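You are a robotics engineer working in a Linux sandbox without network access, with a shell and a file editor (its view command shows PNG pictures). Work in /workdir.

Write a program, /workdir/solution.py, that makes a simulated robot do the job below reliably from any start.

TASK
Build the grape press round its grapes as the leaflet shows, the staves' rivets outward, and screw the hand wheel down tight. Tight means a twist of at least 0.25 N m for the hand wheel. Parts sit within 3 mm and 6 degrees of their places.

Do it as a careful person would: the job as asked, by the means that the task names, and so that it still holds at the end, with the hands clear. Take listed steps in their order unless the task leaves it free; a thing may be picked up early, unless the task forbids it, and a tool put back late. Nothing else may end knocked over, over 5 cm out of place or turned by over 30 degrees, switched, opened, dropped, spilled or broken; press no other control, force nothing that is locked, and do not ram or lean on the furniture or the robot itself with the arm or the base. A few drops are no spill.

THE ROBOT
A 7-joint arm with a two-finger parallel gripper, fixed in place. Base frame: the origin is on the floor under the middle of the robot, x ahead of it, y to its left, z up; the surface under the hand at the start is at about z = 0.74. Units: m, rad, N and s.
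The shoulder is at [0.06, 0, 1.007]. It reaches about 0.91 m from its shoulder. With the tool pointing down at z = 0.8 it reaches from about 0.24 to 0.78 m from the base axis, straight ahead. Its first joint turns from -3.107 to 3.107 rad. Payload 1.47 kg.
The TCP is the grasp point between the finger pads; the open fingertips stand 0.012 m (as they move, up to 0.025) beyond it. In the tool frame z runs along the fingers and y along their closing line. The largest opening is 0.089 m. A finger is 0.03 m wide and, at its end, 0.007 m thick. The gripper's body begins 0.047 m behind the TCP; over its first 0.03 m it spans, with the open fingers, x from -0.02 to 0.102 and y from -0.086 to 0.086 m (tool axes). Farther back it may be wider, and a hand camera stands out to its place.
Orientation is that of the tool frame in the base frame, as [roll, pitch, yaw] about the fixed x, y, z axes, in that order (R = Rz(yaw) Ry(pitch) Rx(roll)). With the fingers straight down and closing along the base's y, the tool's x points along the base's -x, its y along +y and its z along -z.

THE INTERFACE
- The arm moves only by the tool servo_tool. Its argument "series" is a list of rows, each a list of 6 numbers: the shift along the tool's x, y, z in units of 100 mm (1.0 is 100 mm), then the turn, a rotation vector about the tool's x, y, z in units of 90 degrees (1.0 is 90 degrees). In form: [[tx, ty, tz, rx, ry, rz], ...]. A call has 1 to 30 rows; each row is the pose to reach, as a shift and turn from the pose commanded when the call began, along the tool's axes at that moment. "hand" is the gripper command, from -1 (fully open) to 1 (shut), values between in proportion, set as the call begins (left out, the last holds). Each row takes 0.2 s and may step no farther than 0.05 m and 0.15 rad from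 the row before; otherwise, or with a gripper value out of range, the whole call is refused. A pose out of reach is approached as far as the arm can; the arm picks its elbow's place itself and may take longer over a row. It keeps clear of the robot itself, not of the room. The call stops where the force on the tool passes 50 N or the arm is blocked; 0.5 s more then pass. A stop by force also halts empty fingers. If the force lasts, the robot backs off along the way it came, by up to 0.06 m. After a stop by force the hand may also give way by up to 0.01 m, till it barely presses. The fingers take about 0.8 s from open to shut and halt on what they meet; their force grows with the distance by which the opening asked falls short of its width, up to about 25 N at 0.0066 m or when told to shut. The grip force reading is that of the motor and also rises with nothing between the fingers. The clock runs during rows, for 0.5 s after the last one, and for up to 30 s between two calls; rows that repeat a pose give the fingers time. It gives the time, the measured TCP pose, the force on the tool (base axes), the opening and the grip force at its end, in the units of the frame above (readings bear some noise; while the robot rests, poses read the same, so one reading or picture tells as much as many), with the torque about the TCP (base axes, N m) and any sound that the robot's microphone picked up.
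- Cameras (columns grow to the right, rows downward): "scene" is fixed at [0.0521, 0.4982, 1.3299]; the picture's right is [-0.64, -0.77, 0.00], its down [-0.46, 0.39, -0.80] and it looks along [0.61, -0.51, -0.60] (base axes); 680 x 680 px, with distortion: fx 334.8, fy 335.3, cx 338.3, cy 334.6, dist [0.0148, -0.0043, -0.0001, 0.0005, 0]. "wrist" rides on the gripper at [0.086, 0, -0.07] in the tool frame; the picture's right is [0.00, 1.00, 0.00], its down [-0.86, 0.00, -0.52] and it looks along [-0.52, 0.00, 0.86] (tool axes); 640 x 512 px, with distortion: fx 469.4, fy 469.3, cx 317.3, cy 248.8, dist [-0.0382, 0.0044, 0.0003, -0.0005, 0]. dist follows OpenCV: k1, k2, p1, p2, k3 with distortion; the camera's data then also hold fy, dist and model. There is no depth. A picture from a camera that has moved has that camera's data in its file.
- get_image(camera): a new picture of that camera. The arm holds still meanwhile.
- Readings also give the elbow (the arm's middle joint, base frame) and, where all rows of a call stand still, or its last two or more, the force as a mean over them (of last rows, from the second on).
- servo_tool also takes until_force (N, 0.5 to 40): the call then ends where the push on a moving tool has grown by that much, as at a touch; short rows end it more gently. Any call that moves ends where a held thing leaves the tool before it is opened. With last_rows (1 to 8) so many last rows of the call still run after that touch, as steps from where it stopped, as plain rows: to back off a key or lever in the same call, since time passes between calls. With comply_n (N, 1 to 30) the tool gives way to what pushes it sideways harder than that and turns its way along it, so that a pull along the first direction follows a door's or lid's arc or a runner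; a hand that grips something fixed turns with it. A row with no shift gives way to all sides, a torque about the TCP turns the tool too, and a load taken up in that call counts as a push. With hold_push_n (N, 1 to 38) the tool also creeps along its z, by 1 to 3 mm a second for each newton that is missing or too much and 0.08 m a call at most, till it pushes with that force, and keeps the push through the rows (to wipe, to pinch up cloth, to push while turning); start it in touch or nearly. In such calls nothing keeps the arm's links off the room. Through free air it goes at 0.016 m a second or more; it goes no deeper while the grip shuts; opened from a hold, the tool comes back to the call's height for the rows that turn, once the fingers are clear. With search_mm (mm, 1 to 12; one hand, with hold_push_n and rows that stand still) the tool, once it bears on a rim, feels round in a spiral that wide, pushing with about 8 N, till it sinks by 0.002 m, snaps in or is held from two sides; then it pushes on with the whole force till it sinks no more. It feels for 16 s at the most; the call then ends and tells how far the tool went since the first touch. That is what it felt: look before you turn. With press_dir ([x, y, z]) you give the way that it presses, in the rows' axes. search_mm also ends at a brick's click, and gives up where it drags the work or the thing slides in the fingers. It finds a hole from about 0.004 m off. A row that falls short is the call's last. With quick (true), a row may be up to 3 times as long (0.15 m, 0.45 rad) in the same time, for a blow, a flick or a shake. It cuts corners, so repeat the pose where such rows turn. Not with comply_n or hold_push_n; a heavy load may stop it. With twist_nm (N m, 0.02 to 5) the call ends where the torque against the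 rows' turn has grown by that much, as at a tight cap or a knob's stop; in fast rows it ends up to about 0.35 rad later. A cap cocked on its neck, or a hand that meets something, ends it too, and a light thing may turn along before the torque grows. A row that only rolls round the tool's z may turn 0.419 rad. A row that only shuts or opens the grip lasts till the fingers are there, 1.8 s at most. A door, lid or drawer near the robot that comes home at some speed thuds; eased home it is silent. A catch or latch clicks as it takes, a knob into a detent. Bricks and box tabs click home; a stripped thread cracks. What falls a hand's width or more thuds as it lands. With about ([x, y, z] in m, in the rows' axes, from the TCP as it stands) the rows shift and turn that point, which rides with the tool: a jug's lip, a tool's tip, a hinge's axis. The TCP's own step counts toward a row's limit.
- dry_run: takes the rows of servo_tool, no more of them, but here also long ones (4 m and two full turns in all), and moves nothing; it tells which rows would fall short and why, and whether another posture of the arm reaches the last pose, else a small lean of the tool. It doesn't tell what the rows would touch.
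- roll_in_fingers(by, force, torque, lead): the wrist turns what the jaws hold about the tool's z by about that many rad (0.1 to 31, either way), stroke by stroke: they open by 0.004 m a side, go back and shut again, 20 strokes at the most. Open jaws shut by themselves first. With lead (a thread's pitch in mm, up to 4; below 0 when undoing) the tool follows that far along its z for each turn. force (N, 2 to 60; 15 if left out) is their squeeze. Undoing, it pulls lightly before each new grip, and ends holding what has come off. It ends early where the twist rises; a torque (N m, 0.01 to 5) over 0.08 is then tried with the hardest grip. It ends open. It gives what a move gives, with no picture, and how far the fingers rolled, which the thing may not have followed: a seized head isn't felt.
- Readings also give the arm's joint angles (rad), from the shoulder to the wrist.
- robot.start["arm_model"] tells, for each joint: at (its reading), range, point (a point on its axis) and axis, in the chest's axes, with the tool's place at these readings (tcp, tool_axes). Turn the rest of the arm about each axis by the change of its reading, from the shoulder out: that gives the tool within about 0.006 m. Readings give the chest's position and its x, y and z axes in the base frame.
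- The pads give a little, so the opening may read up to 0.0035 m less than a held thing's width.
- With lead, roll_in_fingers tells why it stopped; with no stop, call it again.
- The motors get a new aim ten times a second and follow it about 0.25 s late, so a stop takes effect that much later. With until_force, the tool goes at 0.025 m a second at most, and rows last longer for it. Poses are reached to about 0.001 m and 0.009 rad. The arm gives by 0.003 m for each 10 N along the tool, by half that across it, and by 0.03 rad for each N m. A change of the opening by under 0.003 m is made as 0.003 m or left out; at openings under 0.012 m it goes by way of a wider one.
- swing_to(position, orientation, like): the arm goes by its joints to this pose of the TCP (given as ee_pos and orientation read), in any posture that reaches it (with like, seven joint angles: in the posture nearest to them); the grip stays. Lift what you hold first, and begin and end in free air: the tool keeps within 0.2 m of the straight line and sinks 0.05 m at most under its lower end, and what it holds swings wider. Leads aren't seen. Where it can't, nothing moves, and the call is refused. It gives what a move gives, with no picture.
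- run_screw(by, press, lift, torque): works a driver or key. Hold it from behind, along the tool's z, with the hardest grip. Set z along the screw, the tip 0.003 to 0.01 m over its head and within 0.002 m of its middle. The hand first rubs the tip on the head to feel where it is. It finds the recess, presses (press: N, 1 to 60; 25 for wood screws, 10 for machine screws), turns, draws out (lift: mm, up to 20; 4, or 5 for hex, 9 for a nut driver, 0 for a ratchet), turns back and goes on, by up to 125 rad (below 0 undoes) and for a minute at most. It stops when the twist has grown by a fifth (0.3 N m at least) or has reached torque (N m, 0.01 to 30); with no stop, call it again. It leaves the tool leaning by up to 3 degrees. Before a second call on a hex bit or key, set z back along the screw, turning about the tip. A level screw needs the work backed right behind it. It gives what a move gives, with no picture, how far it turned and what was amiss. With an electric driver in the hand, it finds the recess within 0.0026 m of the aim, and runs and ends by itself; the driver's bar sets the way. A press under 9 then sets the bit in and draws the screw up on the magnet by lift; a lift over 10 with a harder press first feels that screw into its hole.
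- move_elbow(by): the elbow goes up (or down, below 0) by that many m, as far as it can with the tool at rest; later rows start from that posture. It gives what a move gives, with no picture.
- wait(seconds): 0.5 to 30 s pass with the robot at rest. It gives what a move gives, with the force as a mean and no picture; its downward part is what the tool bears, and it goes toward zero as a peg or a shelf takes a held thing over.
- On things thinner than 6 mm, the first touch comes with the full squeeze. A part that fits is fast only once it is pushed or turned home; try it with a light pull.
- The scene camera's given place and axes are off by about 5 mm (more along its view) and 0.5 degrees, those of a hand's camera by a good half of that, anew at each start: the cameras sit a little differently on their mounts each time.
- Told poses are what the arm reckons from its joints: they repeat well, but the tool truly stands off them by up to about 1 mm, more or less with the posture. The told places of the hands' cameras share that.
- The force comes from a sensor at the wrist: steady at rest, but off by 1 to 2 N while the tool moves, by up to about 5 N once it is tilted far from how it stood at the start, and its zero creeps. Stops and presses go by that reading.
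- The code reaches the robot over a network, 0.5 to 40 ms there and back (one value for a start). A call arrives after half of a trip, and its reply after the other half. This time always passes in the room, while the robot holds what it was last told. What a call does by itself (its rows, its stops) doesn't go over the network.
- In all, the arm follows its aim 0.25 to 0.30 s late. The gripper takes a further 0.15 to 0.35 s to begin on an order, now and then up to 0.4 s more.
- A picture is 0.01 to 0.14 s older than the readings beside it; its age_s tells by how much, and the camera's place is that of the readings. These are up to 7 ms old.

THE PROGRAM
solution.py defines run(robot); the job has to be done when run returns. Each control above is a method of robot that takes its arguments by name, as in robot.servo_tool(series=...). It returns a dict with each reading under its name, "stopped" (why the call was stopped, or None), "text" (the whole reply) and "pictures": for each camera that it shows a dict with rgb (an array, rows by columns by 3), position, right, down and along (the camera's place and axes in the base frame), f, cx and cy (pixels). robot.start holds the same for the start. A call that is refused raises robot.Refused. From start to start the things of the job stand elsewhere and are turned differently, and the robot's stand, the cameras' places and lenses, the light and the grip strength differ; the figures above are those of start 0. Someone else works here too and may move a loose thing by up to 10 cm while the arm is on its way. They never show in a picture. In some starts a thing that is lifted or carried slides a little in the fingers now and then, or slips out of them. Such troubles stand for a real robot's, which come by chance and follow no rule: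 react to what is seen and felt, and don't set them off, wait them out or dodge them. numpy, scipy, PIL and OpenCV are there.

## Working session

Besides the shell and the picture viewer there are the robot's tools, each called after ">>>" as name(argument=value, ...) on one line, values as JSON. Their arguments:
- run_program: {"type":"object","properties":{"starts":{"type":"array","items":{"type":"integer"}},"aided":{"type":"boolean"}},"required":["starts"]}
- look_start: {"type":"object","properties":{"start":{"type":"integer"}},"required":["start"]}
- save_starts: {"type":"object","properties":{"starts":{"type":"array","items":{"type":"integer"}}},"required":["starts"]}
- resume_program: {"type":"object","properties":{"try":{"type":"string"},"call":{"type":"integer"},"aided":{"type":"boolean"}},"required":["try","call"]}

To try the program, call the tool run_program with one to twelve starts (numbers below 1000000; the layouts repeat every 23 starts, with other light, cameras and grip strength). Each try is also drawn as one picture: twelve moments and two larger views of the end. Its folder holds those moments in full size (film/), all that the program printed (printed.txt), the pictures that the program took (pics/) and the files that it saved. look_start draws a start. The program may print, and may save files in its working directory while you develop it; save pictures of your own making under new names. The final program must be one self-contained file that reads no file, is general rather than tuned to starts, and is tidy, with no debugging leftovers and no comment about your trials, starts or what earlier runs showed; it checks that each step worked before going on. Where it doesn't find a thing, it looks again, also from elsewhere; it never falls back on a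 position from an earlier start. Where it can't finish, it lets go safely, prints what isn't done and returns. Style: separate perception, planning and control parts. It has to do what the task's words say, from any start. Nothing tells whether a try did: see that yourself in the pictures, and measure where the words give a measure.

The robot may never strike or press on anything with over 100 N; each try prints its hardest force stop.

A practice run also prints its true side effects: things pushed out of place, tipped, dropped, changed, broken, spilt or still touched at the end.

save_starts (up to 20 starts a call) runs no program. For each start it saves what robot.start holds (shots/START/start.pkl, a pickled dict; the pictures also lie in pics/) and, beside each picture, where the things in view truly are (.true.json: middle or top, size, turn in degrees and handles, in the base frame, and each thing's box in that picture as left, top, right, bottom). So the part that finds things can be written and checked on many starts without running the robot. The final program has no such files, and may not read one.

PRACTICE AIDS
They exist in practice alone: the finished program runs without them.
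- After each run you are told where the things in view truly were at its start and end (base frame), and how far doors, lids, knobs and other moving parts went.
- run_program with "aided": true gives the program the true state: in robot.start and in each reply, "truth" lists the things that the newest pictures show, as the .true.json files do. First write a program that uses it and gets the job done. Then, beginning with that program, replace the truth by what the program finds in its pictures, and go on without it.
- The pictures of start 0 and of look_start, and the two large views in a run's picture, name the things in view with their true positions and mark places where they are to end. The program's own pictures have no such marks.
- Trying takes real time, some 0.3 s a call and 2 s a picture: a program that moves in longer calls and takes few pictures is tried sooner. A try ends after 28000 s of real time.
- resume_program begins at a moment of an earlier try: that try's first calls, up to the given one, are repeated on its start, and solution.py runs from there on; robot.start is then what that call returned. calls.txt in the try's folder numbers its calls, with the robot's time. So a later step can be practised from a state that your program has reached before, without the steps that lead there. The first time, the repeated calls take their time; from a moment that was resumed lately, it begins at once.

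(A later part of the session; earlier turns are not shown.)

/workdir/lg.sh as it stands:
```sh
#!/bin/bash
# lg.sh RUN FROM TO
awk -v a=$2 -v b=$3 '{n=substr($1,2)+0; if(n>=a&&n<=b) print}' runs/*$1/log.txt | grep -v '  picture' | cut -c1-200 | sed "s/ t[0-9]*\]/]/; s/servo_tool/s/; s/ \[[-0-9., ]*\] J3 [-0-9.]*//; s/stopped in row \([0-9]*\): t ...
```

>>> run_program(starts=[68,69,70,71,72,73], aided=true)

```text
start 68: the program ran to its end; ended at 767 s after 456 calls; force stops 13, the hardest at 60 N; side effects: none; picture: runs/021_start68/film.png
truly, at the start (base frame, m): oak stave middle [0.583, 0.24, 0.807], turned 100.0 degrees; oak stave middle [0.591, 0.19, 0.807], turned 100.0 degrees; oak stave middle [0.599, 0.141, 0.807], turned 100.0 degrees; oak stave middle [0.64, 0.249, 0.807], turned 100.0 degrees; oak stave middle [0.648, 0.2, 0.807], turned 100.0 degrees; oak stave middle [0.656, 0.151, 0.807], turned 100.0 degrees; oak stave middle [0.572, -0.145, 0.807], turned -82.0 degrees; oak stave middle [0.579, -0.194, 0.807], turned -82.0 degrees; oak stave middle [0.586, -0.244, 0.807], turned -82.0 degrees; oak stave middle [0.63, -0.137, 0.807], turned -82.0 degrees; oak stave middle [0.637, -0.187, 0.807], turned -82.0 degrees; oak stave middle [0.643, -0.236, 0.807], turned -82.0 degrees; press hoop middle [0.416, 0.251, 0.748], turned -171.0 degrees; half plate middle [0.363, -0.109, 0.758], turned 11.0 degrees; dark block middle [0.569, -0.49, 0.752], turned -39.0 degrees; half plate middle [0.508, -0.322, 0.758], turned -83.0 degrees
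truly, at the end (base frame, m): oak stave middle [0.585, 0.06, 0.831], turned 60.0 degrees; oak stave middle [0.515, 0.06, 0.831], turned 120.0 degrees; oak stave middle [0.55, 0.07, 0.831], turned 90.0 degrees; oak stave middle [0.619, 0.0, 0.831], turned 0.0 degrees; oak stave middle [0.61, 0.035, 0.831], turned 30.0 degrees; oak stave middle [0.49, 0.035, 0.831], turned 150.0 degrees; oak stave middle [0.55, -0.069, 0.831], turned -90.0 degrees; oak stave middle [0.516, -0.059, 0.831], turned -120.0 degrees; oak stave middle [0.585, -0.06, 0.831], turned -59.0 degrees; oak stave middle [0.49, -0.035, 0.831], turned -150.0 degrees; oak stave middle [0.61, -0.035, 0.831], turned -29.0 degrees; oak stave middle [0.481, 0.0, 0.831], turned -180.0 degrees; press hoop middle [0.551, 0.001, 0.864], turned 90.0 degrees; half plate middle [0.382, -0.116, 0.758], turned 2.0 degrees; dark block middle [0.569, -0.49, 0.752], turned -39.0 degrees; half plate middle [0.508, -0.322, 0.758], turned -83.0 degrees
[236] hoop: the fingers closed to 0 mm
[268] half plate: the part left the fingers
[301] half plate: stopped in row 3: the force on the tool passed its limit at 50 N (the readings are from after the 
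[313] half plate: stopped in row 3: the force on the tool passed its limit at 50 N (the readings are from after the 
[456] Not done: half plate, dark block, cross block, washer, hand wheel.

start 69: the program ran to its end; ended at 2564 s after 1503 calls; force stops 0; side effects: none; picture: runs/021_start69/film.png
truly, at the start (base frame, m): oak stave middle [0.591, 0.344, 0.807], turned 85.0 degrees; oak stave middle [0.586, 0.294, 0.807], turned 85.0 degrees; oak stave middle [0.581, 0.244, 0.807], turned 85.0 degrees; oak stave middle [0.648, 0.339, 0.807], turned 85.0 degrees; oak stave middle [0.644, 0.289, 0.807], turned 85.0 degrees; oak stave middle [0.639, 0.239, 0.807], turned 85.0 degrees; oak stave middle [0.589, -0.093, 0.807], turned -107.0 degrees; oak stave middle [0.575, -0.141, 0.807], turned -107.0 degrees; oak stave middle [0.561, -0.189, 0.807], turned -107.0 degrees; oak stave middle [0.645, -0.11, 0.807], turned -107.0 degrees; oak stave middle [0.631, -0.158, 0.807], turned -107.0 degrees; oak stave middle [0.616, -0.206, 0.807], turned -107.0 degrees; press hoop middle [0.414, 0.199, 0.748], turned 106.0 degrees; half plate middle [0.374, -0.05, 0.758], turned 41.0 degrees; dark block middle [0.564, -0.414, 0.752], turned 132.0 degrees; half plate middle [0.449, -0.195, 0.758], turned -177.0 degrees
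truly, at the end (base frame, m): oak stave middle [0.49, 0.085, 0.831], turned 151.0 degrees; oak stave middle [0.516, 0.11, 0.831], turned 120.0 degrees; oak stave middle [0.55, 0.12, 0.831], turned 90.0 degrees; oak stave middle [0.48, 0.051, 0.831], turned -180.0 degrees; oak stave middle [0.61, 0.085, 0.831], turned 30.0 degrees; oak stave middle [0.585, 0.11, 0.831], turned 60.0 degrees; oak stave middle [0.585, -0.01, 0.831], turned -60.0 degrees; oak stave middle [0.55, -0.02, 0.831], turned -90.0 degrees; oak stave middle [0.515, -0.01, 0.831], turned -120.0 degrees; oak stave middle [0.619, 0.051, 0.831], turned 0.0 degrees; oak stave middle [0.61, 0.016, 0.831], turned -30.0 degrees; oak stave middle [0.49, 0.016, 0.831], turned -150.0 degrees; press hoop middle [0.548, 0.051, 0.864], turned 90.0 degrees; half plate middle [0.553, 0.082, 0.864], turned 90.0 degrees; dark block middle [0.575, 0.052, 0.874], turned -90.0 degrees; half plate middle [0.553, 0.021, 0.864], turned -88.0 degrees
[134] stave: the part left the fingers
[324] dark block: the part left the fingers
[365] dark block: the part left the fingers
[410] dark block: it sits askew in the fingers
[1503] Not done: dark block, cross block, washer, hand wheel.

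start 70: the program ran to its end; ended at 1387 s after 768 calls; force stops 0; side effects: none; picture: runs/021_start70/film.png
truly, at the start (base frame, m): oak stave middle [0.616, 0.283, 0.807], turned 87.0 degrees; oak stave middle [0.613, 0.234, 0.807], turned 87.0 degrees; oak stave middle [0.61, 0.184, 0.807], turned 87.0 degrees; oak stave middle [0.674, 0.28, 0.807], turned 87.0 degrees; oak stave middle [0.671, 0.23, 0.807], turned 87.0 degrees; oak stave middle [0.668, 0.18, 0.807], turned 87.0 degrees; oak stave middle [0.642, -0.196, 0.807], turned -76.0 degrees; oak stave middle [0.654, -0.245, 0.807], turned -76.0 degrees; oak stave middle [0.667, -0.293, 0.807], turned -76.0 degrees; oak stave middle [0.698, -0.182, 0.807], turned -76.0 degrees; oak stave middle [0.711, -0.23, 0.807], turned -76.0 degrees; oak stave middle [0.723, -0.279, 0.807], turned -76.0 degrees; press hoop middle [0.459, 0.271, 0.748], turned -80.0 degrees; half plate middle [0.437, -0.11, 0.758], turned -129.0 degrees; dark block middle [0.56, -0.235, 0.752], turned 134.0 degrees; half plate middle [0.422, -0.274, 0.758], turned -60.0 degrees
truly, at the end (base frame, m): oak stave middle [0.635, 0.06, 0.831], turned 60.0 degrees; oak stave middle [0.565, 0.06, 0.831], turned 120.0 degrees; oak stave middle [0.6, 0.07, 0.831], turned 90.0 degrees; oak stave middle [0.669, 0.0, 0.831], turned 0.0 degrees; oak stave middle [0.66, 0.035, 0.831], turned 30.0 degrees; oak stave middle [0.54, 0.035, 0.831], turned 150.0 degrees; oak stave middle [0.6, -0.069, 0.831], turned -90.0 degrees; oak stave middle [0.565, -0.06, 0.831], turned -120.0 degrees; oak stave middle [0.54, -0.035, 0.831], turned -150.0 degrees; oak stave middle [0.635, -0.06, 0.831], turned -60.0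 degrees; oak stave middle [0.66, -0.034, 0.831], turned -30.0 degrees; oak stave middle [0.531, 0.0, 0.831], turned -180.0 degrees; press hoop middle [0.6, 0.001, 0.864], turned -90.0 degrees; half plate middle [0.601, -0.03, 0.864], turned -90.0 degrees; dark block middle [0.624, -0.003, 0.874], turned 90.0 degrees; half plate middle [0.601, 0.031, 0.864], turned 88.0 degrees
[217] stave: the part left the fingers
[340] half plate: the fingers closed to 0 mm
[371] dark block: the part left the fingers
[414] dark block: it sits askew in the fingers
[768] Not done: dark block, cross block, washer, hand wheel.

start 71: the program ran to its end; ended at 1186 s after 568 calls; force stops 0; side effects: none; picture: runs/021_start71/film.png
truly, at the start (base frame, m): oak stave middle [0.582, 0.28, 0.807], turned 114.0 degrees; oak stave middle [0.602, 0.235, 0.807], turned 114.0 degrees; oak stave middle [0.622, 0.189, 0.807], turned 114.0 degrees; oak stave middle [0.635, 0.304, 0.807], turned 114.0 degrees; oak stave middle [0.655, 0.258, 0.807], turned 114.0 degrees; oak stave middle [0.675, 0.212, 0.807], turned 114.0 degrees; oak stave middle [0.537, -0.108, 0.807], turned -89.0 degrees; oak stave middle [0.538, -0.158, 0.807], turned -89.0 degrees; oak stave middle [0.538, -0.208, 0.807], turned -89.0 degrees; oak stave middle [0.595, -0.107, 0.807], turned -89.0 degrees; oak stave middle [0.596, -0.157, 0.807], turned -89.0 degrees; oak stave middle [0.596, -0.207, 0.807], turned -89.0 degrees; press hoop middle [0.43, 0.291, 0.748], turned -90.0 degrees; half plate middle [0.37, -0.023, 0.758], turned -118.0 degrees; dark block middle [0.408, -0.21, 0.752], turned -19.0 degrees; half plate middle [0.402, -0.134, 0.758], turned -96.0 degrees
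truly, at the end (base frame, m): oak stave middle [0.515, 0.11, 0.831], turned 120.0 degrees; oak stave middle [0.55, 0.12, 0.831], turned 91.0 degrees; oak stave middle [0.585, 0.11, 0.831], turned 60.0 degrees; oak stave middle [0.61, 0.085, 0.831], turned 30.0 degrees; oak stave middle [0.49, 0.085, 0.831], turned 150.0 degrees; oak stave middle [0.48, 0.05, 0.831], turned -180.0 degrees; oak stave middle [0.55, -0.019, 0.831], turned -90.0 degrees; oak stave middle [0.515, -0.01, 0.831], turned -120.0 degrees; oak stave middle [0.584, -0.01, 0.831], turned -61.0 degrees; oak stave middle [0.61, 0.016, 0.831], turned -30.0 degrees; oak stave middle [0.49, 0.015, 0.831], turned -150.0 degrees; oak stave middle [0.619, 0.051, 0.831], turned 0.0 degrees; press hoop middle [0.55, 0.052, 0.864], turned -91.0 degrees; half plate middle [0.549, 0.02, 0.864], turned -90.0 degrees; dark block middle [0.525, 0.05, 0.874], turned 89.0 degrees; half plate middle [0.551, 0.081, 0.864], turned 91.0 degrees
[108] stave: the part left the fingers
[344] dark block: the part left the fingers
[385] dark block: it sits askew in the fingers
[425] dark block: it sits askew in the fingers
[568] The press is built and tight.

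start 72: the program ran to its end; ended at 806 s after 470 calls; force stops 14, the hardest at 65 N; side effects: none; picture: runs/021_start72/film.png
truly, at the start (base frame, m): oak stave middle [0.583, 0.214, 0.807], turned 64.0 degrees; oak stave middle [0.561, 0.169, 0.807], turned 64.0 degrees; oak stave middle [0.539, 0.124, 0.807], turned 64.0 degrees; oak stave middle [0.635, 0.188, 0.807], turned 64.0 degrees; oak stave middle [0.613, 0.143, 0.807], turned 64.0 degrees; oak stave middle [0.591, 0.098, 0.807], turned 64.0 degrees; oak stave middle [0.53, -0.225, 0.807], turned -70.0 degrees; oak stave middle [0.547, -0.272, 0.807], turned -70.0 degrees; oak stave middle [0.564, -0.32, 0.807], turned -70.0 degrees; oak stave middle [0.585, -0.206, 0.807], turned -70.0 degrees; oak stave middle [0.602, -0.253, 0.807], turned -70.0 degrees; oak stave middle [0.619, -0.3, 0.807], turned -70.0 degrees; press hoop middle [0.328, 0.227, 0.748], turned -99.0 degrees; half plate middle [0.345, -0.133, 0.758], turned 130.0 degrees; dark block middle [0.301, -0.332, 0.752], turned -122.0 degrees; half plate middle [0.407, -0.325, 0.758], turned 175.0 degrees
truly, at the end (base frame, m): oak stave middle [0.56, -0.015, 0.831], turned 30.0 degrees; oak stave middle [0.465, 0.01, 0.831], turned 120.0 degrees; oak stave middle [0.5, 0.019, 0.831], turned 90.0 degrees; oak stave middle [0.57, -0.05, 0.831], turned 0.0 degrees; oak stave middle [0.44, -0.015, 0.831], turned 150.0 degrees; oak stave middle [0.535, 0.01, 0.831], turned 60.0 degrees; oak stave middle [0.5, -0.119, 0.831], turned -90.0 degrees; oak stave middle [0.466, -0.11, 0.831], turned -120.0 degrees; oak stave middle [0.44, -0.085, 0.831], turned -150.0 degrees; oak stave middle [0.535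, -0.11, 0.831], turned -60.0 degrees; oak stave middle [0.56, -0.085, 0.831], turned -30.0 degrees; oak stave middle [0.431, -0.05, 0.831], turned 180.0 degrees; press hoop middle [0.501, -0.051, 0.864], turned -91.0 degrees; half plate middle [0.352, -0.108, 0.758], turned 134.0 degrees; dark block middle [0.301, -0.332, 0.752], turned -122.0 degrees; half plate middle [0.407, -0.325, 0.758], turned 175.0 degrees
[242] hoop: stopped in row 16: the force on the tool passed its limit at 65 N (the readings are from after the stop)
[282] half plate: the part left the fingers
[315] half plate: stopped in row 3: the force on the tool passed its limit at 50 N (the readings are from after the 
[327] half plate: stopped in row 3: the force on the tool passed its limit at 50 N (the readings are from after the 
[470] Not done: half plate, dark block, cross block, washer, hand wheel.

start 73: the program ran to its end; ended at 900 s after 409 calls; force stops 0; side effects: none; picture: runs/021_start73/film.png
truly, at the start (base frame, m): oak stave middle [0.495, 0.426, 0.807], turned 99.0 degrees; oak stave middle [0.502, 0.376, 0.807], turned 99.0 degrees; oak stave middle [0.51, 0.327, 0.807], turned 99.0 degrees; oak stave middle [0.552, 0.435, 0.807], turned 99.0 degrees; oak stave middle [0.56, 0.385, 0.807], turned 99.0 degrees; oak stave middle [0.567, 0.336, 0.807], turned 99.0 degrees; oak stave middle [0.535, 0.085, 0.807], turned -89.0 degrees; oak stave middle [0.536, 0.035, 0.807], turned -89.0 degrees; oak stave middle [0.536, -0.015, 0.807], turned -89.0 degrees; oak stave middle [0.593, 0.086, 0.807], turned -89.0 degrees; oak stave middle [0.594, 0.036, 0.807], turned -89.0 degrees; oak stave middle [0.594, -0.014, 0.807], turned -89.0 degrees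; press hoop middle [0.326, 0.443, 0.748], turned -163.0 degrees; half plate middle [0.341, 0.088, 0.758], turned 94.0 degrees; dark block middle [0.351, -0.195, 0.752], turned -64.0 degrees; half plate middle [0.359, -0.024, 0.758], turned 84.0 degrees
truly, at the end (base frame, m): oak stave middle [0.5, 0.269, 0.831], turned 90.0 degrees; oak stave middle [0.44, 0.235, 0.831], turned 150.0 degrees; oak stave middle [0.466, 0.26, 0.831], turned 120.0 degrees; oak stave middle [0.56, 0.235, 0.831], turned 30.0 degrees; oak stave middle [0.43, 0.2, 0.831], turned -179.0 degrees; oak stave middle [0.534, 0.26, 0.831], turned 60.0 degrees; oak stave middle [0.56, 0.166, 0.831], turned -30.0 degrees; oak stave middle [0.5, 0.131, 0.831], turned -90.0 degrees; oak stave middle [0.535, 0.14, 0.831], turned -60.0 degrees; oak stave middle [0.44, 0.165, 0.831], turned -150.0 degrees; oak stave middle [0.569, 0.2, 0.831], turned 0.0 degrees; oak stave middle [0.465, 0.14, 0.831], turned -120.0 degrees; press hoop middle [0.5, 0.2, 0.864], turned 90.0 degrees; half plate middle [0.5, 0.23, 0.864], turned 90.0 degrees; dark block middle [0.476, 0.201, 0.874], turned 90.0 degrees; half plate middle [0.501, 0.17, 0.864], turned -89.0 degrees
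[309] dark block: it sits askew in the fingers
[409] The press is built and tight.
```

```bash
cd /workdir && ./lg.sh 021_start68 262 316
```

```text
[262] s 5 {} (365.3,-108.5,114.1,-3.7,t0.2) w33.9 F [-0.1,-0.2,-0.3] 
[263] near half plate 0.91 d[0.0,0.0,0.0]r[0.0,0.0,0.0]
[263] refine half plate (333.3,-115.0,0.0,11.2,t0.0) fit 0.94 d[-0.1,0.1,-0.0]r[-0.0,0.0,-0.1]
[263] next_move half plate from (333.3,-115.0,0.0,11.2,t0.0) lean 0.00 roll 0.3 open 34 to (550.3,-0.1,105.5,90.1,t0.0) drop 0 
[264] s 2 {h0.23} (364.6,-109.6,69.1,-3.6,t0.2) w33.9 F [-0.1,-0.1,-0.2] 
[265] s 6 {uf5.0} (365.2,-108.4,43.9,-3.7,t0.2) w33.9 F [-0.1,0.1,-0.4] 
[266] s 3 {h1.0} (365.2,-108.4,43.8,-3.7,t0.2) w15.9 F [-0.3,0.1,-0.5] 
[267] s 5 {uf15.0} (365.3,-107.6,65.9,-3.6,t0.1) w15.9 F [-0.1,0.1,-0.9] 
[268] s 11 {} (364.7,-108.0,156.8,-3.7,t0.1) w0.0 F [0.2,-0.1,-0.2] stopped in row 5: the held thing left the tool; the commanded pose is now the measured on
[268] PRINT half plate: the part left the fingers
[269] s 3 {h0.54} (364.8,-108.0,156.8,-3.7,t0.1) w20.9 F [0.0,0.1,-0.2] 
[270] s 4 {} (364.4,-108.0,217.1,-3.7,t0.1) w20.9 F [0.0,0.1,-0.3] 
[271] s 3 {} (364.9,-108.0,306.5,-3.6,t0.1) w20.9 F [-0.2,0.0,-0.4] 
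[272] s 7 {h-1.0} (337.7,-99.6,306.3,-19.7,t28.5) w88.4 F [0.4,0.5,-0.4] 
[274] s 18 {h-1.0} (392.1,-18.8,305.9,71.8,t0.3) w88.4 F [0.0,0.0,-0.3] 
[275] s 2 {} (392.3,-19.0,289.0,71.8,t0.4) w88.4 F [0.1,0.0,-0.1] 
[277] s 2 {} (392.0,-18.8,303.4,71.8,t0.3) w88.4 F [0.2,0.1,-0.3] 
[278] s 9 {h-1.0} (340.8,-67.3,303.3,117.8,t11.5) w88.4 F [0.1,0.1,0.0] 
[280] s 22 {h-1.0} (425.6,-131.4,303.1,-19.5,t6.6) w88.4 F [0.0,0.1,-0.2] 
[281] s 2 {} (424.6,-130.8,299.1,-20.1,t6.9) w88.4 F [-0.2,0.1,-0.3] 
[283] s 14 {h-1.0} (328.1,-197.1,298.4,-111.6,t0.4) w88.4 F [0.0,0.1,-0.2] 
[284] s 2 {} (327.8,-196.7,289.2,-111.6,t0.3) w88.4 F [-0.2,0.3,-0.2] 
[286] s 2 {} (327.0,-196.5,302.9,-111.5,t0.3) w88.4 F [-0.1,0.2,-0.5] 
[287] s 9 {h-1.0} (319.2,-126.6,304.2,-157.4,t11.6) w88.4 F [-0.3,0.3,-0.5] 
[288] best_pose half plate (346.8,-107.8,16.4,3.1,t0.3) up [-0.0,0.0,-1.0] | truth half plate d[0.1,-0.3,-20.2] yaw 3.0 tilt 0
[288] note_place half plate NOT IN PLACE
[289] s 29 {h-1.0} (512.4,0.9,303.8,0.3,t28.6) w88.4 F [0.6,0.3,0.1] 
[290] s 2 {} (512.5,-0.3,295.9,0.1,t28.8) w88.4 F [0.5,0.4,0.3] 
[292] s 18 {h-1.0} (539.9,68.7,296.4,91.5,t0.2) w88.4 F [-0.3,0.2,-0.1] 
[293] s 2 {} (540.4,68.7,284.9,92.0,t0.3) w88.4 F [-0.1,0.0,-0.2] 
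[295] s 20 {h-1.0} (542.4,-46.6,284.9,-61.2,t0.3) w88.4 F [-0.1,0.1,-0.2] 
[296] s 5 {h-1.0} (539.3,-68.7,285.3,-91.8,t0.1) w88.4 F [-0.2,0.1,-0.2] 
[297] refine press (550.1,-0.0,-0.0,0.0,t0.0) fit 0.79 d[-0.2,0.0,-0.0]r[-0.0,0.0,-0.1]
[297] next_move half plate from (346.8,-107.8,16.4,3.1,t0.3) lean 0.00 roll 0.0 open 0 esc [0 0 0] to (381.8,-168.4,16.4,3.1,t0.3) drop 0 ASIDESLIDE
[298] s 11 {h1.0} (377.4,-106.2,285.0,-18.5,t0.5) w0.0 F [-0.1,0.2,-0.3] 
[299] s 5 {} (375.8,-106.3,110.9,-18.6,t0.4) w0.0 F [-0.2,0.0,-0.1] 
[300] near half plate 0.90 d[0.0,0.0,0.0]r[0.0,0.0,0.0]
[300] refine half plate (346.8,-107.7,16.4,3.2,t0.3) fit 0.95 d[-0.1,0.2,-0.0]r[-0.0,-0.0,0.1]
[300] next_move half plate from (346.8,-107.7,16.4,3.2,t0.3) lean 0.00 roll 0.0 open 0 esc [0 0 0] to (381.8,-168.3,16.4,3.2,t0.3) drop 0 ASIDESLIDE
[301] s 3 {h1.0} (377.8,-105.6,61.3,-18.0,t0.3) w0.0 F [-1.1,0.3,5.4] stopped in row 3: the force on the tool passed its limit at 50 N (the readings 
[301] PRINT half plate: stopped in row 3: the force on the tool passed its limit at 50 N (the readings are from after the stop); the commanded pose is now the measured one
[302] s 3 {h0.66} (377.5,-104.9,60.7,-18.0,t0.2) w14.8 F [-0.1,0.4,-0.2] 
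[303] s 4 {} (377.5,-104.9,121.1,-18.0,t0.1) w14.8 F [-0.3,0.1,-0.4] 
[304] s 6 {} (378.4,-105.0,314.0,-18.0,t0.2) w14.8 F [-0.2,0.1,-0.2] 
[305] s 5 {h-1.0} (355.0,-97.9,313.8,-18.5,t28.6) w88.7 F [0.2,0.7,-0.2] 
[307] s 18 {h-1.0} (415.0,18.5,313.4,73.0,t0.1) w88.7 F [0.0,0.1,-0.3] 
[308] s 2 {} (415.0,19.8,287.0,73.0,t0.1) w88.7 F [-0.1,-0.1,-0.3] 
[309] near half plate 0.88 d[-0.0,1.3,0.0]r[0.0,-0.0,-2.4]
[309] near half plate 0.91 d[-1.5,-1.5,0.0]r[-0.0,0.0,2.9]
[309] refine half plate (345.7,-108.4,16.4,3.1,t0.3) fit 0.96 d[0.4,-0.8,0.0]r[0.0,0.0,-0.6]
[309] next_move half plate from (345.7,-108.4,16.4,3.1,t0.3) lean 0.00 roll 0.0 open 0 esc [0 0 0] to (380.7,-169.1,16.4,3.1,t0.3) drop 0 ASIDESLIDE
[310] s 13 {h1.0} (376.1,-106.7,287.5,-18.7,t0.2) w0.0 F [0.0,0.2,-0.1] 
[311] s 5 {} (376.3,-108.1,111.4,-18.7,t0.2) w0.0 F [-0.2,0.1,0.0] 
[312] near half plate 0.91 d[0.0,0.0,0.0]r[0.0,0.0,0.0]
[312] refine half plate (345.8,-108.2,16.4,3.3,t0.3) fit 0.96 d[0.2,0.3,-0.0]r[-0.0,-0.0,0.2]
[312] next_move half plate from (345.8,-108.2,16.4,3.3,t0.3) lean 0.00 roll 0.0 open 0 esc [0 0 0] to (380.8,-168.8,16.4,3.3,t0.3) drop 0 ASIDESLIDE
[313] s 3 {h1.0} (376.4,-105.6,61.9,-18.8,t0.5) w3.2 F [-0.3,-0.3,0.0] stopped in row 3: the force on the tool passed its limit at 50 N (the readin
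[313] PRINT half plate: stopped in row 3: the force on the tool passed its limit at 50 N (the readings are from after the stop); the commanded pose is now the measured one
[314] s 3 {h0.66} (376.6,-105.6,60.9,-18.8,t0.5) w14.8 F [0.0,0.1,-0.1] 
[315] s 4 {} (376.5,-105.1,120.3,-18.8,t0.4) w14.8 F [0.1,0.3,-0.3] 
[316] s 6 {} (376.5,-104.2,313.8,-18.8,t0.4) w14.8 F [0.1,0.0,-0.4] 
```

```bash
cd /workdir && ./lg.sh 021_start72 230 256; grep -n "^\[24[12] \|^\[31[45] " runs/021_start72/log.txt | cut -c1-420
```

```text
[230] s 29 {uf5.0} (434.0,-49.5,154.4,-90.3,t1.7) w8.8 F [-0.2,0.0,0.6] touch29
[230] lower left 1.2
[231] s 3 {h0.66} (433.5,-49.0,154.4,-90.3,t1.7) w15.2 F [-0.1,0.0,0.1] 
[232] s 3 {} (432.4,-49.1,244.6,-90.2,t1.7) w15.2 F [0.0,-0.1,0.0] 
[233] next_move hoop from (328.4,227.2,0.0,80.8,t0.0) lean 0.00 roll 0.5 open 24 to (500.5,-49.7,116.0,90.1,t0.0) drop 30 
[234] s 16 {h0.47} (301.9,297.2,245.1,20.9,t0.3) w23.2 F [0.0,-0.4,0.0] 
[235] s 5 {} (300.8,296.9,97.2,20.8,t0.1) w23.2 F [-0.1,-0.1,-0.1] 
[236] near hoop 0.59 d[0.0,0.0,0.0]r[0.0,0.0,0.0]
[236] refine hoop (329.5,227.2,0.0,81.1,t0.0) fit 0.61 d[1.1,-0.1,0.0]r[-0.0,0.0,0.2]
[236] next_move hoop from (329.5,227.2,0.0,81.1,t0.0) lean 0.00 roll 0.5 open 24 to (500.5,-49.7,116.0,90.1,t0.0) drop 30 
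[237] s 3 {h0.47} (302.1,297.4,49.0,20.8,t0.1) w23.2 F [0.3,0.0,0.1] 
[238] s 5 {uf5.0} (303.3,296.9,27.2,21.3,t0.1) w23.2 F [0.2,-0.2,0.3] 
[239] s 3 {h1.0} (303.3,296.8,27.1,21.2,t0.1) w5.3 F [0.1,0.2,0.4] 
[240] s 5 {uf15.0} (303.6,297.3,48.7,21.3,t0.2) w5.3 F [0.1,-0.2,-2.3] 
[241] s 12 {} (304.1,297.2,245.5,21.3,t0.2) w5.5 F [0.0,-0.1,-2.5] 
[242] s 20 {} (449.1,92.0,251.5,30.6,t2.1) w6.0 F [-2.1,4.2,-0.8] stopped in row 16: the force on the tool passed its limit at 65 N (the readings are from
[242] PRINT hoop: stopped in row 16: the force on the tool passed its limit at 65 N (the readings are from after the stop); the commanded pose is now the measured one
[242] parking_move hoop (366.9,188.2,0.0,90.0,t0.0)
[243] s 13 {} (328.4,253.0,250.3,30.2,t0.0) w6.7 F [0.2,-0.1,-2.3] 
[244] s 12 {} (330.0,252.5,52.5,30.4,t0.1) w5.3 F [0.2,-0.4,-1.3] 
[245] hold_seen hoop d[0.3,0.1,13.6]r[0.1,0.4,-0.3]
[246] s 2 {} (329.8,252.5,60.2,29.8,t0.7) w5.3 F [0.1,-0.1,-1.6] 
[247] s 7 {uf5.0} (330.8,253.7,35.3,29.8,t0.6) w4.7 F [-0.2,0.0,0.9] touch7
[247] lower left -5.4
[248] s 3 {h0.66} (331.0,252.9,35.3,29.8,t0.5) w14.7 F [0.0,0.0,0.4] 
[249] s 3 {} (330.1,253.1,125.7,29.9,t0.4) w14.7 F [0.2,-0.4,-0.1] 
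[250] s 5 {} (331.4,253.2,295.0,29.8,t0.5) w14.7 F [-0.6,-0.2,0.1] 
[251] s 13 {h-1.0} (462.1,-46.5,296.6,-6.6,t28.5) w88.7 F [0.0,0.8,-0.2] 
[253] s 18 {h-1.0} (497.8,19.1,296.4,85.1,t0.3) w88.7 F [-0.1,-0.5,0.0] 
[254] s 2 {} (498.2,18.2,285.5,85.0,t0.2) w88.7 F [-0.3,0.0,0.2] 
[256] s 21 {h-1.0} (487.2,-100.9,285.5,-75.4,t0.1) w88.7 F [0.0,-0.2,0.1] 
359:[241 t433]   servo_tool 12 {} (304.1,297.2,245.5,21.3,t0.2) w5.5 F [0.0, -0.1, -2.5] [0.19, 0.04, 0.0] J3 0.4 
360:[242 t437]   servo_tool 20 {} (449.1,92.0,251.5,30.6,t2.1) w6.0 F [-2.1, 4.2, -0.8] [0.28, 0.11, -0.06] J3 -0.0 stopped in row 16: the force on the tool passed its limit at 65 N (the readings are from after the stop); the commanded pose is now the measured one
361:[242 t437] PRINT hoop: stopped in row 16: the force on the tool passed its limit at 65 N (the readings are from after the stop); the commanded pose is now the measured one
362:[242 t437] parking_move hoop (366.9,188.2,0.0,90.0,t0.0) 0.2s
455:[314 t563]   picture
456:[314 t563] near half plate 0.91 d[0.0, 0.0, 0.0]r[0.0, 0.0, 0.0] 0.0s
457:[314 t563] refine half plate (352.2,-155.5,16.1,131.4,t0.6) fit 0.96 d[0.4, -0.3, -0.0]r[0.0, -0.0, -0.0]
458:[314 t563] next_move half plate from (352.2,-155.5,16.1,131.4,t0.6) lean 0.00 roll 0.0 open 0 esc [0 0 0] to (387.2,-216.1,16.1,131.4,t0.6) drop 0 ASIDESLIDE 0.3s
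459:[315 t564]   servo_tool 3 {'hand': 1.0} (333.2,-131.7,61.3,-25.9,t0.6) w0.0 F [0.4, 0.7, 1.1] [0.01, 0.07, 0.0] J3 -1.1 stopped in row 3: the force on the tool passed its limit at 50 N (the readings are from after the stop); the commanded pose is now the measured one
460:[315 t564] PRINT half plate: stopped in row 3: the force on the tool passed its limit at 50 N (the readings are from after the stop); the commanded pose is now the measured one
```

```bash
cd /workdir && ./lg.sh 021_start73 300 312; echo; for s in 69 70 71; do echo == $s; ./lg.sh 021_start$s 300 620 | grep -v '^\[[0-9]*\] s \|near \|refine press' | cut -c1-170 | head -48; done
```

```text
[300] s 21 {h0.05} (629.0,-269.3,261.5,-44.0,t7.0) w42.2 F [-0.3,-0.6,-0.1] 
[301] s 5 {} (628.1,-269.0,109.2,-43.9,t6.8) w42.2 F [-0.5,-0.5,0.0] 
[302] near dark block 0.87 d[0.0,0.0,0.0]r[0.0,0.0,0.0]
[302] refine dark block (650.2,-290.1,0.0,136.1,t0.0) fit 0.84 d[0.4,-0.0,0.0]r[0.0,0.0,0.0]
[302] next_move dark block from (650.2,-290.1,0.0,136.1,t0.0) lean 0.12 roll 0.3 open 42 to (525.5,201.0,121.5,-89.9,t0.0) drop 10 
[303] s 3 {h0.05} (629.1,-269.9,57.6,-43.8,t6.7) w42.2 F [-0.3,-0.5,0.0] 
[304] s 5 {uf5.0} (629.5,-269.5,38.8,-43.8,t6.7) w42.2 F [-0.5,-0.5,0.2] 
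[305] s 3 {h1.0} (629.5,-269.6,38.9,-43.8,t6.8) w24.1 F [-0.4,-0.8,0.3] 
[306] s 5 {uf15.0} (629.7,-269.8,61.0,-43.9,t6.7) w24.1 F [-0.6,-0.6,-0.4] 
[307] s 12 {} (629.4,-269.0,251.9,-43.8,t6.7) w24.1 F [-0.3,-0.6,-0.2] 
[308] s 30 {} (525.0,177.6,250.6,90.3,t1.4) w24.1 F [-0.2,-0.7,-0.3] 
[309] hold_seen dark block d[-0.1,-0.3,0.5]r[0.1,0.3,-0.5]
[309] refine press (500.2,200.9,-0.0,0.0,t0.0) fit 0.71 d[-0.3,-0.1,-0.0]r[0.0,-0.0,-0.0]
[309] PRINT dark block: it sits askew in the fingers
[309] parking_move dark block (377.0,399.5,0.0,-120.0,t0.0)
[310] s 16 {} (362.6,374.8,251.4,59.6,t6.3) w24.1 F [-0.4,-0.6,-0.4] 
[311] s 12 {} (363.5,374.0,64.5,59.3,t6.7) w24.1 F [-0.4,-0.8,-0.4] 
[312] hold_seen dark block d[0.1,-0.1,0.4]r[0.1,-0.0,0.2]

== 69
[301] seat_pose half plate n1 fit 0.80 d[-0.2,0.6,0.0]r[-0.0,0.0,0.3] | truth half plate d[-0.6,-1.0,0.0] yaw 90.0 tilt 0
[301] next_move half plate from (478.0,-194.0,0.0,-177.5,t0.0) lean 0.12 roll 0.0 open 34 to (549.6,50.1,105.5,-90.0,t0.0) drop 0 
[304] refine half plate (477.9,-193.5,0.0,-177.5,t0.0) fit 0.96 d[-0.1,0.5,0.0]r[0.0,0.0,-0.1]
[304] next_move half plate from (477.9,-193.5,0.0,-177.5,t0.0) lean 0.12 roll 0.0 open 34 to (549.6,50.1,105.5,-90.0,t0.0) drop 0 
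[311] hold_seen half plate d[0.5,-0.7,-0.1]r[0.4,-0.3,0.1]
[313] lower left 0.4
[316] seat_pose half plate n1 fit 0.86 d[-0.1,0.4,0.0]r[-0.0,0.0,-0.0] | truth half plate d[-0.5,-0.9,0.0] yaw -90.0 tilt 0
[316] seat_pose half plate n1 fit 0.89 d[-0.0,0.3,0.0]r[-0.0,0.0,0.1] | truth half plate d[-0.6,-0.7,0.0] yaw 90.0 tilt 0
[316] next_move dark block from (349.7,-328.2,-0.0,88.3,t0.0) lean 0.12 roll 0.8 open 42 to (524.6,50.1,121.5,-90.0,t0.0) drop 10 
[319] refine dark block (350.3,-327.7,-0.0,88.4,t0.0) fit 0.90 d[0.6,0.5,-0.0]r[0.0,-0.0,0.1]
[319] next_move dark block from (350.3,-327.7,-0.0,88.4,t0.0) lean 0.12 roll 0.8 open 42 to (524.6,50.1,121.5,-90.0,t0.0) drop 10 
[324] PRINT dark block: the part left the fingers
[338] swing_to 0 {} (442.5,-367.3,430.2,-43.8,t23.1) w88.8 F [0.1,0.1,0.4] 
[347] best_pose dark block (355.2,-306.8,0.0,-97.8,t0.0) up [0.0,0.0,1.0] | truth dark block d[-208.8,107.2,0.0] yaw 132.0 tilt 0
[347] note_place dark block NOT IN PLACE
[357] seat_pose half plate n3 fit 0.79 d[-0.0,0.4,0.0]r[-0.0,0.0,-0.3] | truth half plate d[-0.6,-0.3,0.0] yaw 90.0 tilt 0
[357] seat_pose half plate n3 fit 0.64 d[0.1,0.1,0.0]r[0.0,-0.0,0.1] | truth half plate d[-0.4,-0.7,0.0] yaw -90.0 tilt 0
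[357] next_move dark block from (355.2,-306.8,0.0,-97.8,t0.0) lean 0.12 roll 1.0 open 42 to (524.6,50.1,121.5,90.0,t0.0) drop 10 
[360] refine dark block (355.9,-306.1,0.0,-97.8,t0.0) fit 0.84 d[0.7,0.6,-0.0]r[-0.0,0.0,0.1]
[360] next_move dark block from (355.9,-306.1,0.0,-97.8,t0.0) lean 0.12 roll 1.0 open 42 to (524.6,50.1,121.5,90.0,t0.0) drop 10 
[365] PRINT dark block: the part left the fingers
[379] swing_to 0 {} (458.2,-349.4,430.2,-41.2,t22.9) w88.8 F [-0.1,0.0,0.5] 
[388] best_pose dark block (355.3,-287.9,0.0,84.7,t0.0) up [-0.0,0.0,1.0] | truth dark block d[-208.7,126.1,0.0] yaw 132.0 tilt 0
[388] note_place dark block NOT IN PLACE
[398] seat_pose half plate n3 fit 0.91 d[0.1,-0.2,0.0]r[-0.0,0.0,0.1] | truth half plate d[-0.5,-0.5,0.0] yaw 90.0 tilt 0
[398] seat_pose half plate n3 fit 0.78 d[0.1,0.1,0.0]r[0.0,-0.0,0.0] | truth half plate d[-0.3,-0.6,0.0] yaw -90.0 tilt 0
[398] next_move dark block from (355.3,-287.9,0.0,84.7,t0.0) lean 0.12 roll 0.9 open 42 to (524.6,50.1,121.5,-90.0,t0.0) drop 10 
[401] refine dark block (355.9,-287.2,0.0,84.7,t0.0) fit 0.84 d[0.6,0.7,-0.0]r[-0.0,0.0,-0.0]
[401] next_move dark block from (355.9,-287.2,0.0,84.7,t0.0) lean 0.12 roll 1.0 open 42 to (524.6,50.1,121.5,-90.0,t0.0) drop 10 
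[410] hold_seen dark block d[0.0,-0.1,0.2]r[0.0,-0.0,-0.2]
[410] PRINT dark block: it sits askew in the fingers
[410] parking_move dark block (454.5,-144.0,0.0,150.0,t0.0)
[414] hold_seen dark block d[-0.2,-0.6,-0.0]r[0.0,-0.2,-0.1]
[416] lower left -0.3
[427] seat_pose half plate n3 fit 0.83 d[0.0,0.2,0.0]r[-0.0,0.0,0.0] | truth half plate d[-0.4,-0.3,0.0] yaw 90.0 tilt 0
[427] seat_pose half plate n3 fit 0.85 d[0.0,0.1,0.0]r[0.0,0.0,-0.1] | truth half plate d[-0.3,-0.4,0.0] yaw -90.0 tilt 0
[427] next_move dark block from (454.5,-144.0,0.0,150.0,t0.0) lean 0.12 roll 0.2 open 42 to (524.6,50.1,121.5,-90.0,t0.0) drop 10 
[430] refine dark block (455.2,-144.5,0.0,149.4,t0.0) fit 0.87 d[0.6,-0.4,0.0]r[0.0,0.0,-0.6]
[430] next_move dark block from (455.2,-144.5,0.0,149.4,t0.0) lean 0.12 roll 0.2 open 42 to (524.6,50.1,121.5,-90.0,t0.0) drop 10 
[438] hold_seen dark block d[-0.1,-0.3,0.1]r[-0.0,-0.0,0.1]
[440] lower left 0.2
[443] seat_pose dark block n1 fit 0.88 d[0.7,2.2,0.0]r[-0.0,-0.0,-0.3] | truth press hoop d[-22.7,1.3,9.5] yaw 90.0 tilt 0
[443] note_place dark block NOT IN PLACE
[449] seat_pose dark block n3 fit 0.84 d[-0.1,0.1,0.0]r[0.0,-0.0,0.1] | truth press hoop d[-22.8,1.4,9.5] yaw 90.0 tilt 0
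[449] note_place dark block NOT IN PLACE
[449] next_move dark block from (525.2,52.4,121.5,-90.2,t0.0) lean 0.00 roll 1.4 open 28 esc [0 0 0] to (524.6,50.1,121.5,-90.0,t0.0) drop 0 SLIDE
[453] next_move dark block from (525.2,52.4,121.5,-90.2,t0.0) lean 0.00 roll 1.4 open 28 esc [0 0 0] to (524.6,50.1,121.5,-90.0,t0.0) drop 0 SLIDE
[456] PRINT dark block: the fingers closed to 0 mm
== 70
[303] next_move hoop from (459.8,269.6,-0.0,100.5,t0.0) lean 0.00 roll 0.0 open 24 to (600.3,-1.0,116.0,90.0,t0.0) drop 30 
[306] refine hoop (459.3,269.4,-0.0,100.5,t0.0) fit 0.66 d[1.6,-0.2,0.0]r[-0.0,0.0,0.0]
[306] next_move hoop from (459.3,269.4,-0.0,100.5,t0.0) lean 0.00 roll 0.0 open 24 to (600.3,-1.0,116.0,90.0,t0.0) drop 30 
[314] hold_seen hoop d[0.0,0.8,-0.1]r[0.2,-0.0,0.5]
[316] lower left -0.2
[319] seat_pose hoop n1 fit 0.47 d[0.1,0.1,0.0]r[-0.0,-0.0,0.0] | truth press hoop d[0.3,-1.9,0.0] yaw -90.0 tilt 0
[319] colour_seen hoop 0.72
[319] next_move half plate from (455.7,-87.5,0.0,-129.0,t0.0) lean 0.00 roll 1.7 open 34 to (600.3,-1.0,105.5,-90.0,t0.0) drop 0 
[322] refine half plate (455.7,-86.3,0.0,-128.8,t0.0) fit 0.95 d[-0.0,-0.3,0.0]r[0.0,-0.0,0.1]
[322] next_move half plate from (455.7,-86.3,0.0,-128.8,t0.0) lean 0.00 roll 1.7 open 34 to (600.3,-1.0,105.5,-90.0,t0.0) drop 0 
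[329] hold_seen half plate d[0.0,0.9,-0.6]r[0.0,1.5,-1.7]
[331] lower left 1.5
[334] seat_pose half plate n1 fit 0.87 d[0.4,0.0,0.0]r[0.0,-0.0,1.6] | truth half plate d[-0.4,-0.3,0.0] yaw -88.0 tilt 0
[334] next_move half plate from (406.6,-248.9,0.0,-60.4,t0.0) lean 0.00 roll 0.7 open 34 to (600.3,-1.0,105.5,90.0,t0.0) drop 0 
[337] refine half plate (406.5,-247.9,0.0,-60.4,t0.0) fit 0.93 d[-0.2,-0.5,0.0]r[0.0,0.0,0.0]
[337] next_move half plate from (406.5,-247.9,0.0,-60.4,t0.0) lean 0.00 roll 0.7 open 34 to (600.3,-1.0,105.5,90.0,t0.0) drop 0 
[340] PRINT half plate: the fingers closed to 0 mm
[348] refine half plate (444.8,-199.9,0.0,-64.7,t0.0) fit 0.84 d[-0.1,0.1,0.0]r[0.0,0.0,0.9]
[348] next_move half plate from (444.8,-199.9,0.0,-64.7,t0.0) lean 0.00 roll 0.9 open 34 to (600.3,-1.0,105.5,90.0,t0.0) drop 0 
[351] refine half plate (444.1,-199.1,0.0,-64.8,t0.0) fit 0.94 d[-0.8,-0.7,0.0]r[0.0,-0.0,-0.1]
[351] next_move half plate from (444.1,-199.1,0.0,-64.8,t0.0) lean 0.00 roll 0.9 open 34 to (600.3,-1.0,105.5,90.0,t0.0) drop 0 
[359] hold_seen half plate d[-1.1,-0.4,-0.5]r[-0.4,0.2,1.2]
[361] lower left 1.0
[364] seat_pose half plate n1 fit 0.83 d[1.5,-0.0,0.0]r[-0.0,-0.0,-2.3] | truth half plate d[-0.2,-1.7,0.0] yaw 88.0 tilt 0
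[364] seat_pose half plate n1 fit 0.83 d[1.0,-0.5,0.0]r[-0.0,-0.0,-2.1] | truth half plate d[0.6,-0.8,0.0] yaw -88.0 tilt 0
[364] next_move dark block from (560.0,-236.6,0.0,133.8,t0.0) lean 0.12 roll 0.4 open 42 to (625.3,-1.0,121.5,90.0,t0.0) drop 10 
[367] refine dark block (559.2,-236.0,0.0,133.8,t0.0) fit 0.84 d[0.7,-0.9,-0.0]r[-0.0,-0.0,0.1]
[367] next_move dark block from (559.2,-236.0,0.0,133.8,t0.0) lean 0.12 roll 0.4 open 42 to (625.3,-1.0,121.5,90.0,t0.0) drop 10 
[371] PRINT dark block: the part left the fingers
[391] swing_to 0 {} (493.7,-304.2,430.1,-34.9,t23.2) w88.4 F [1.4,-0.2,-0.4] 
[394] best_pose dark block (562.2,-234.5,0.0,-46.8,t0.0) up [0.0,0.0,1.0] | truth dark block d[0.2,-1.5,0.0] yaw 133.0 tilt 0
[394] note_place dark block NOT IN PLACE
[404] seat_pose half plate n3 fit 0.76 d[-0.4,0.5,0.0]r[0.0,-0.0,-0.4] | truth half plate d[0.2,-1.4,0.0] yaw -90.0 tilt 0
[404] seat_pose half plate n3 fit 0.69 d[0.1,0.3,0.0]r[-0.0,0.0,0.2] | truth half plate d[-0.1,-1.4,0.0] yaw 88.0 tilt 0
[404] next_move dark block from (562.2,-234.5,0.0,-46.8,t0.0) lean 0.12 roll 0.4 open 42 to (625.3,-1.0,121.5,-90.0,t0.0) drop 10 
[407] refine dark block (561.8,-234.0,0.0,-46.9,t0.0) fit 0.84 d[1.1,-1.0,0.0]r[0.0,0.0,-0.1]
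[407] next_move dark block from (561.8,-234.0,0.0,-46.9,t0.0) lean 0.12 roll 0.4 open 42 to (625.3,-1.0,121.5,-90.0,t0.0) drop 10 
[414] hold_seen dark block d[-0.4,0.3,0.2]r[0.0,0.1,0.4]
[414] PRINT dark block: it sits askew in the fingers
[414] parking_move dark block (519.2,-221.8,0.0,-30.0,t0.0)
[417] hold_seen dark block d[-1.1,0.6,1.0]r[-0.1,-1.4,0.3]
[419] lower left -0.9
[430] seat_pose half plate n3 fit 0.75 d[-0.1,-0.0,0.0]r[0.0,0.0,-0.2] | truth half plate d[0.1,-1.4,0.0] yaw -90.0 tilt 0
[430] seat_pose half plate n3 fit 0.82 d[-0.2,0.1,0.0]r[-0.0,0.0,0.1] | truth half plate d[-0.4,-1.3,0.0] yaw 88.0 tilt 0
[430] next_move dark block from (519.2,-221.8,0.0,-30.0,t0.0) lean 0.12 roll 0.1 open 42 to (625.3,-1.0,121.5,-90.0,t0.0) drop 10 
[433] refine dark block (521.2,-223.2,0.0,-29.8,t0.0) fit 0.91 d[-1.0,0.1,0.0]r[0.0,0.0,0.2]
[433] next_move dark block from (521.2,-223.2,0.0,-29.8,t0.0) lean 0.12 roll 0.1 open 42 to (625.3,-1.0,121.5,-90.0,t0.0) drop 10 
[440] hold_seen dark block d[-0.5,0.3,-0.2]r[0.0,-0.1,0.2]
== 71
[301] lower left 0.6
[304] seat_pose half plate n1 fit 0.86 d[-1.0,0.6,0.0]r[0.0,0.0,0.2] | truth half plate d[0.1,0.3,0.0] yaw -90.0 tilt 0
[304] next_move half plate from (404.8,-104.2,0.0,-95.6,t0.0) lean 0.00 roll 1.3 open 34 to (550.0,50.1,105.5,90.1,t0.0) drop 0 
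[307] refine half plate (405.7,-104.2,0.0,-95.8,t0.0) fit 0.94 d[-0.8,0.0,0.0]r[0.0,-0.0,-0.1]
[307] next_move half plate from (405.7,-104.2,0.0,-95.8,t0.0) lean 0.00 roll 1.3 open 34 to (550.0,50.1,105.5,90.1,t0.0) drop 0 
[315] hold_seen half plate d[-1.1,-0.8,-0.0]r[0.6,-0.1,0.7]
[317] lower left 0.7
[320] seat_pose half plate n1 fit 0.93 d[-0.1,-0.5,0.0]r[-0.0,0.0,0.8] | truth half plate d[-0.1,-1.0,0.0] yaw 91.0 tilt 0
[320] seat_pose half plate n1 fit 0.91 d[-0.4,-1.3,0.0]r[-0.0,0.0,0.0] | truth half plate d[-0.3,-1.0,0.0] yaw -90.0 tilt 0
[320] next_move dark block from (407.6,-210.9,0.0,161.4,t0.0) lean 0.12 roll 0.2 open 42 to (525.0,50.0,121.5,-89.9,t0.0) drop 10 
[323] refine dark block (408.5,-210.9,0.0,161.5,t0.0) fit 0.89 d[-0.6,-0.0,0.0]r[0.0,0.0,0.1]
[323] next_move dark block from (408.5,-210.9,0.0,161.5,t0.0) lean 0.12 roll 0.2 open 42 to (525.0,50.0,121.5,-89.9,t0.0) drop 10 
[331] hold_seen dark block d[0.1,-0.1,-0.0]r[0.0,-0.2,-0.2]
[333] lower left 0.2
[336] seat_pose dark block n1 fit 0.89 d[-0.3,1.7,-0.0]r[0.0,0.0,-0.0] | truth dark block d[-0.3,-0.3,-0.5] yaw 90.0 tilt 0
[336] next_move dark block from (379.1,-331.3,-0.0,145.1,t0.0) lean 0.12 roll 0.2 open 42 to (575.0,50.1,121.5,-89.9,t0.0) drop 10 
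[339] refine dark block (380.2,-331.4,-0.0,145.0,t0.0) fit 0.87 d[-0.4,-0.1,-0.0]r[0.0,0.0,-0.1]
[339] next_move dark block from (380.2,-331.4,-0.0,145.0,t0.0) lean 0.12 roll 0.2 open 42 to (575.0,50.1,121.5,-89.9,t0.0) drop 10 
[344] PRINT dark block: the part left the fingers
[364] best_pose dark block (379.4,-331.5,0.0,147.3,t0.0) up [0.0,0.0,1.0] | truth oak stave d[-135.6,-321.5,-79.0] yaw -120.0 tilt 0
[364] note_place dark block NOT IN PLACE
[374] seat_pose half plate n3 fit 0.72 d[0.7,0.8,0.0]r[0.0,-0.0,0.6] | truth half plate d[0.4,-0.3,0.0] yaw -90.0 tilt 0
[374] seat_pose half plate n3 fit 0.73 d[0.5,0.8,0.0]r[-0.0,-0.0,-0.1] | truth half plate d[0.4,-0.2,0.0] yaw 91.0 tilt 0
[374] seat_pose dark block n3 fit 0.83 d[0.2,0.6,0.0]r[0.0,-0.0,0.0] | truth dark block d[-0.1,0.3,-0.5] yaw 90.0 tilt 0
[374] note_place dark block NOT IN PLACE
[374] next_move dark block from (379.4,-331.5,0.0,147.3,t0.0) lean 0.12 roll 0.2 open 42 to (575.0,50.1,121.5,-89.9,t0.0) drop 10 
[377] refine dark block (380.6,-331.3,0.0,147.3,t0.0) fit 0.91 d[-0.3,0.3,-0.0]r[0.0,0.0,0.1]
[377] next_move dark block from (380.6,-331.3,0.0,147.3,t0.0) lean 0.12 roll 0.2 open 42 to (575.0,50.1,121.5,-89.9,t0.0) drop 10 
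[385] hold_seen dark block d[-0.2,0.1,0.2]r[-0.1,-0.2,0.1]
[385] PRINT dark block: it sits askew in the fingers
[385] parking_move dark block (469.2,250.9,0.0,-150.0,t0.0)
[388] hold_seen dark block d[-0.6,0.3,0.1]r[-0.1,-0.4,0.4]
[390] lower left -0.4
[401] swing_to 0 {} (574.1,128.3,429.7,13.8,t22.8) w88.8 F [0.6,0.5,1.2] 
[404] seat_pose half plate n3 fit 0.80 d[0.0,-0.1,0.0]r[0.0,-0.0,-0.3] | truth half plate d[0.5,-0.4,0.0] yaw -90.0 tilt 0
[404] seat_pose half plate n3 fit 0.86 d[0.2,-0.2,0.0]r[-0.0,-0.0,-0.1] | truth half plate d[0.6,-0.5,0.0] yaw 91.0 tilt 0
[404] next_move dark block from (524.9,52.3,121.5,-89.9,t0.0) lean 0.00 roll 1.4 open 28 esc [0 0 0] to (525.0,50.0,121.5,-89.9,t0.0) drop 0 SLIDE
[408] next_move dark block from (524.9,52.3,121.5,-89.9,t0.0) lean 0.00 roll 1.4 open 28 esc [0 0 0] to (525.0,50.0,121.5,-89.9,t0.0) drop 0 SLIDE
[415] seat_pose dark block n1 fit 0.82 d[-1.0,-0.6,-0.0]r[0.0,-0.0,-0.6] | truth dark block d[-0.0,-0.6,-0.5] yaw 90.0 tilt 0
[415] next_move dark block from (469.2,250.9,0.0,-150.0,t0.0) lean 0.12 roll 0.0 open 42 to (575.0,50.1,121.5,-89.9,t0.0) drop 10 
[418] refine dark block (469.2,251.1,-0.0,-149.4,t0.0) fit 0.84 d[-0.0,0.2,-0.0]r[0.0,-0.0,0.6]
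[418] next_move dark block from (469.2,251.1,-0.0,-149.4,t0.0) lean 0.12 roll 0.0 open 42 to (575.0,50.1,121.5,-89.9,t0.0) drop 10 
[425] hold_seen dark block d[-0.4,-0.2,0.2]r[0.0,0.2,-0.5]
[425] PRINT dark block: it sits askew in the fingers
[425] parking_move dark block (469.2,250.9,0.0,-150.0,t0.0)
[428] hold_seen dark block d[-0.2,0.4,0.4]r[0.0,-0.4,0.4]
[430] lower left -0.7
[441] seat_pose half plate n3 fit 0.68 d[-0.1,-0.0,0.0]r[0.0,-0.0,0.4] | truth half plate d[0.4,-0.4,0.0] yaw -90.0 tilt 0
```

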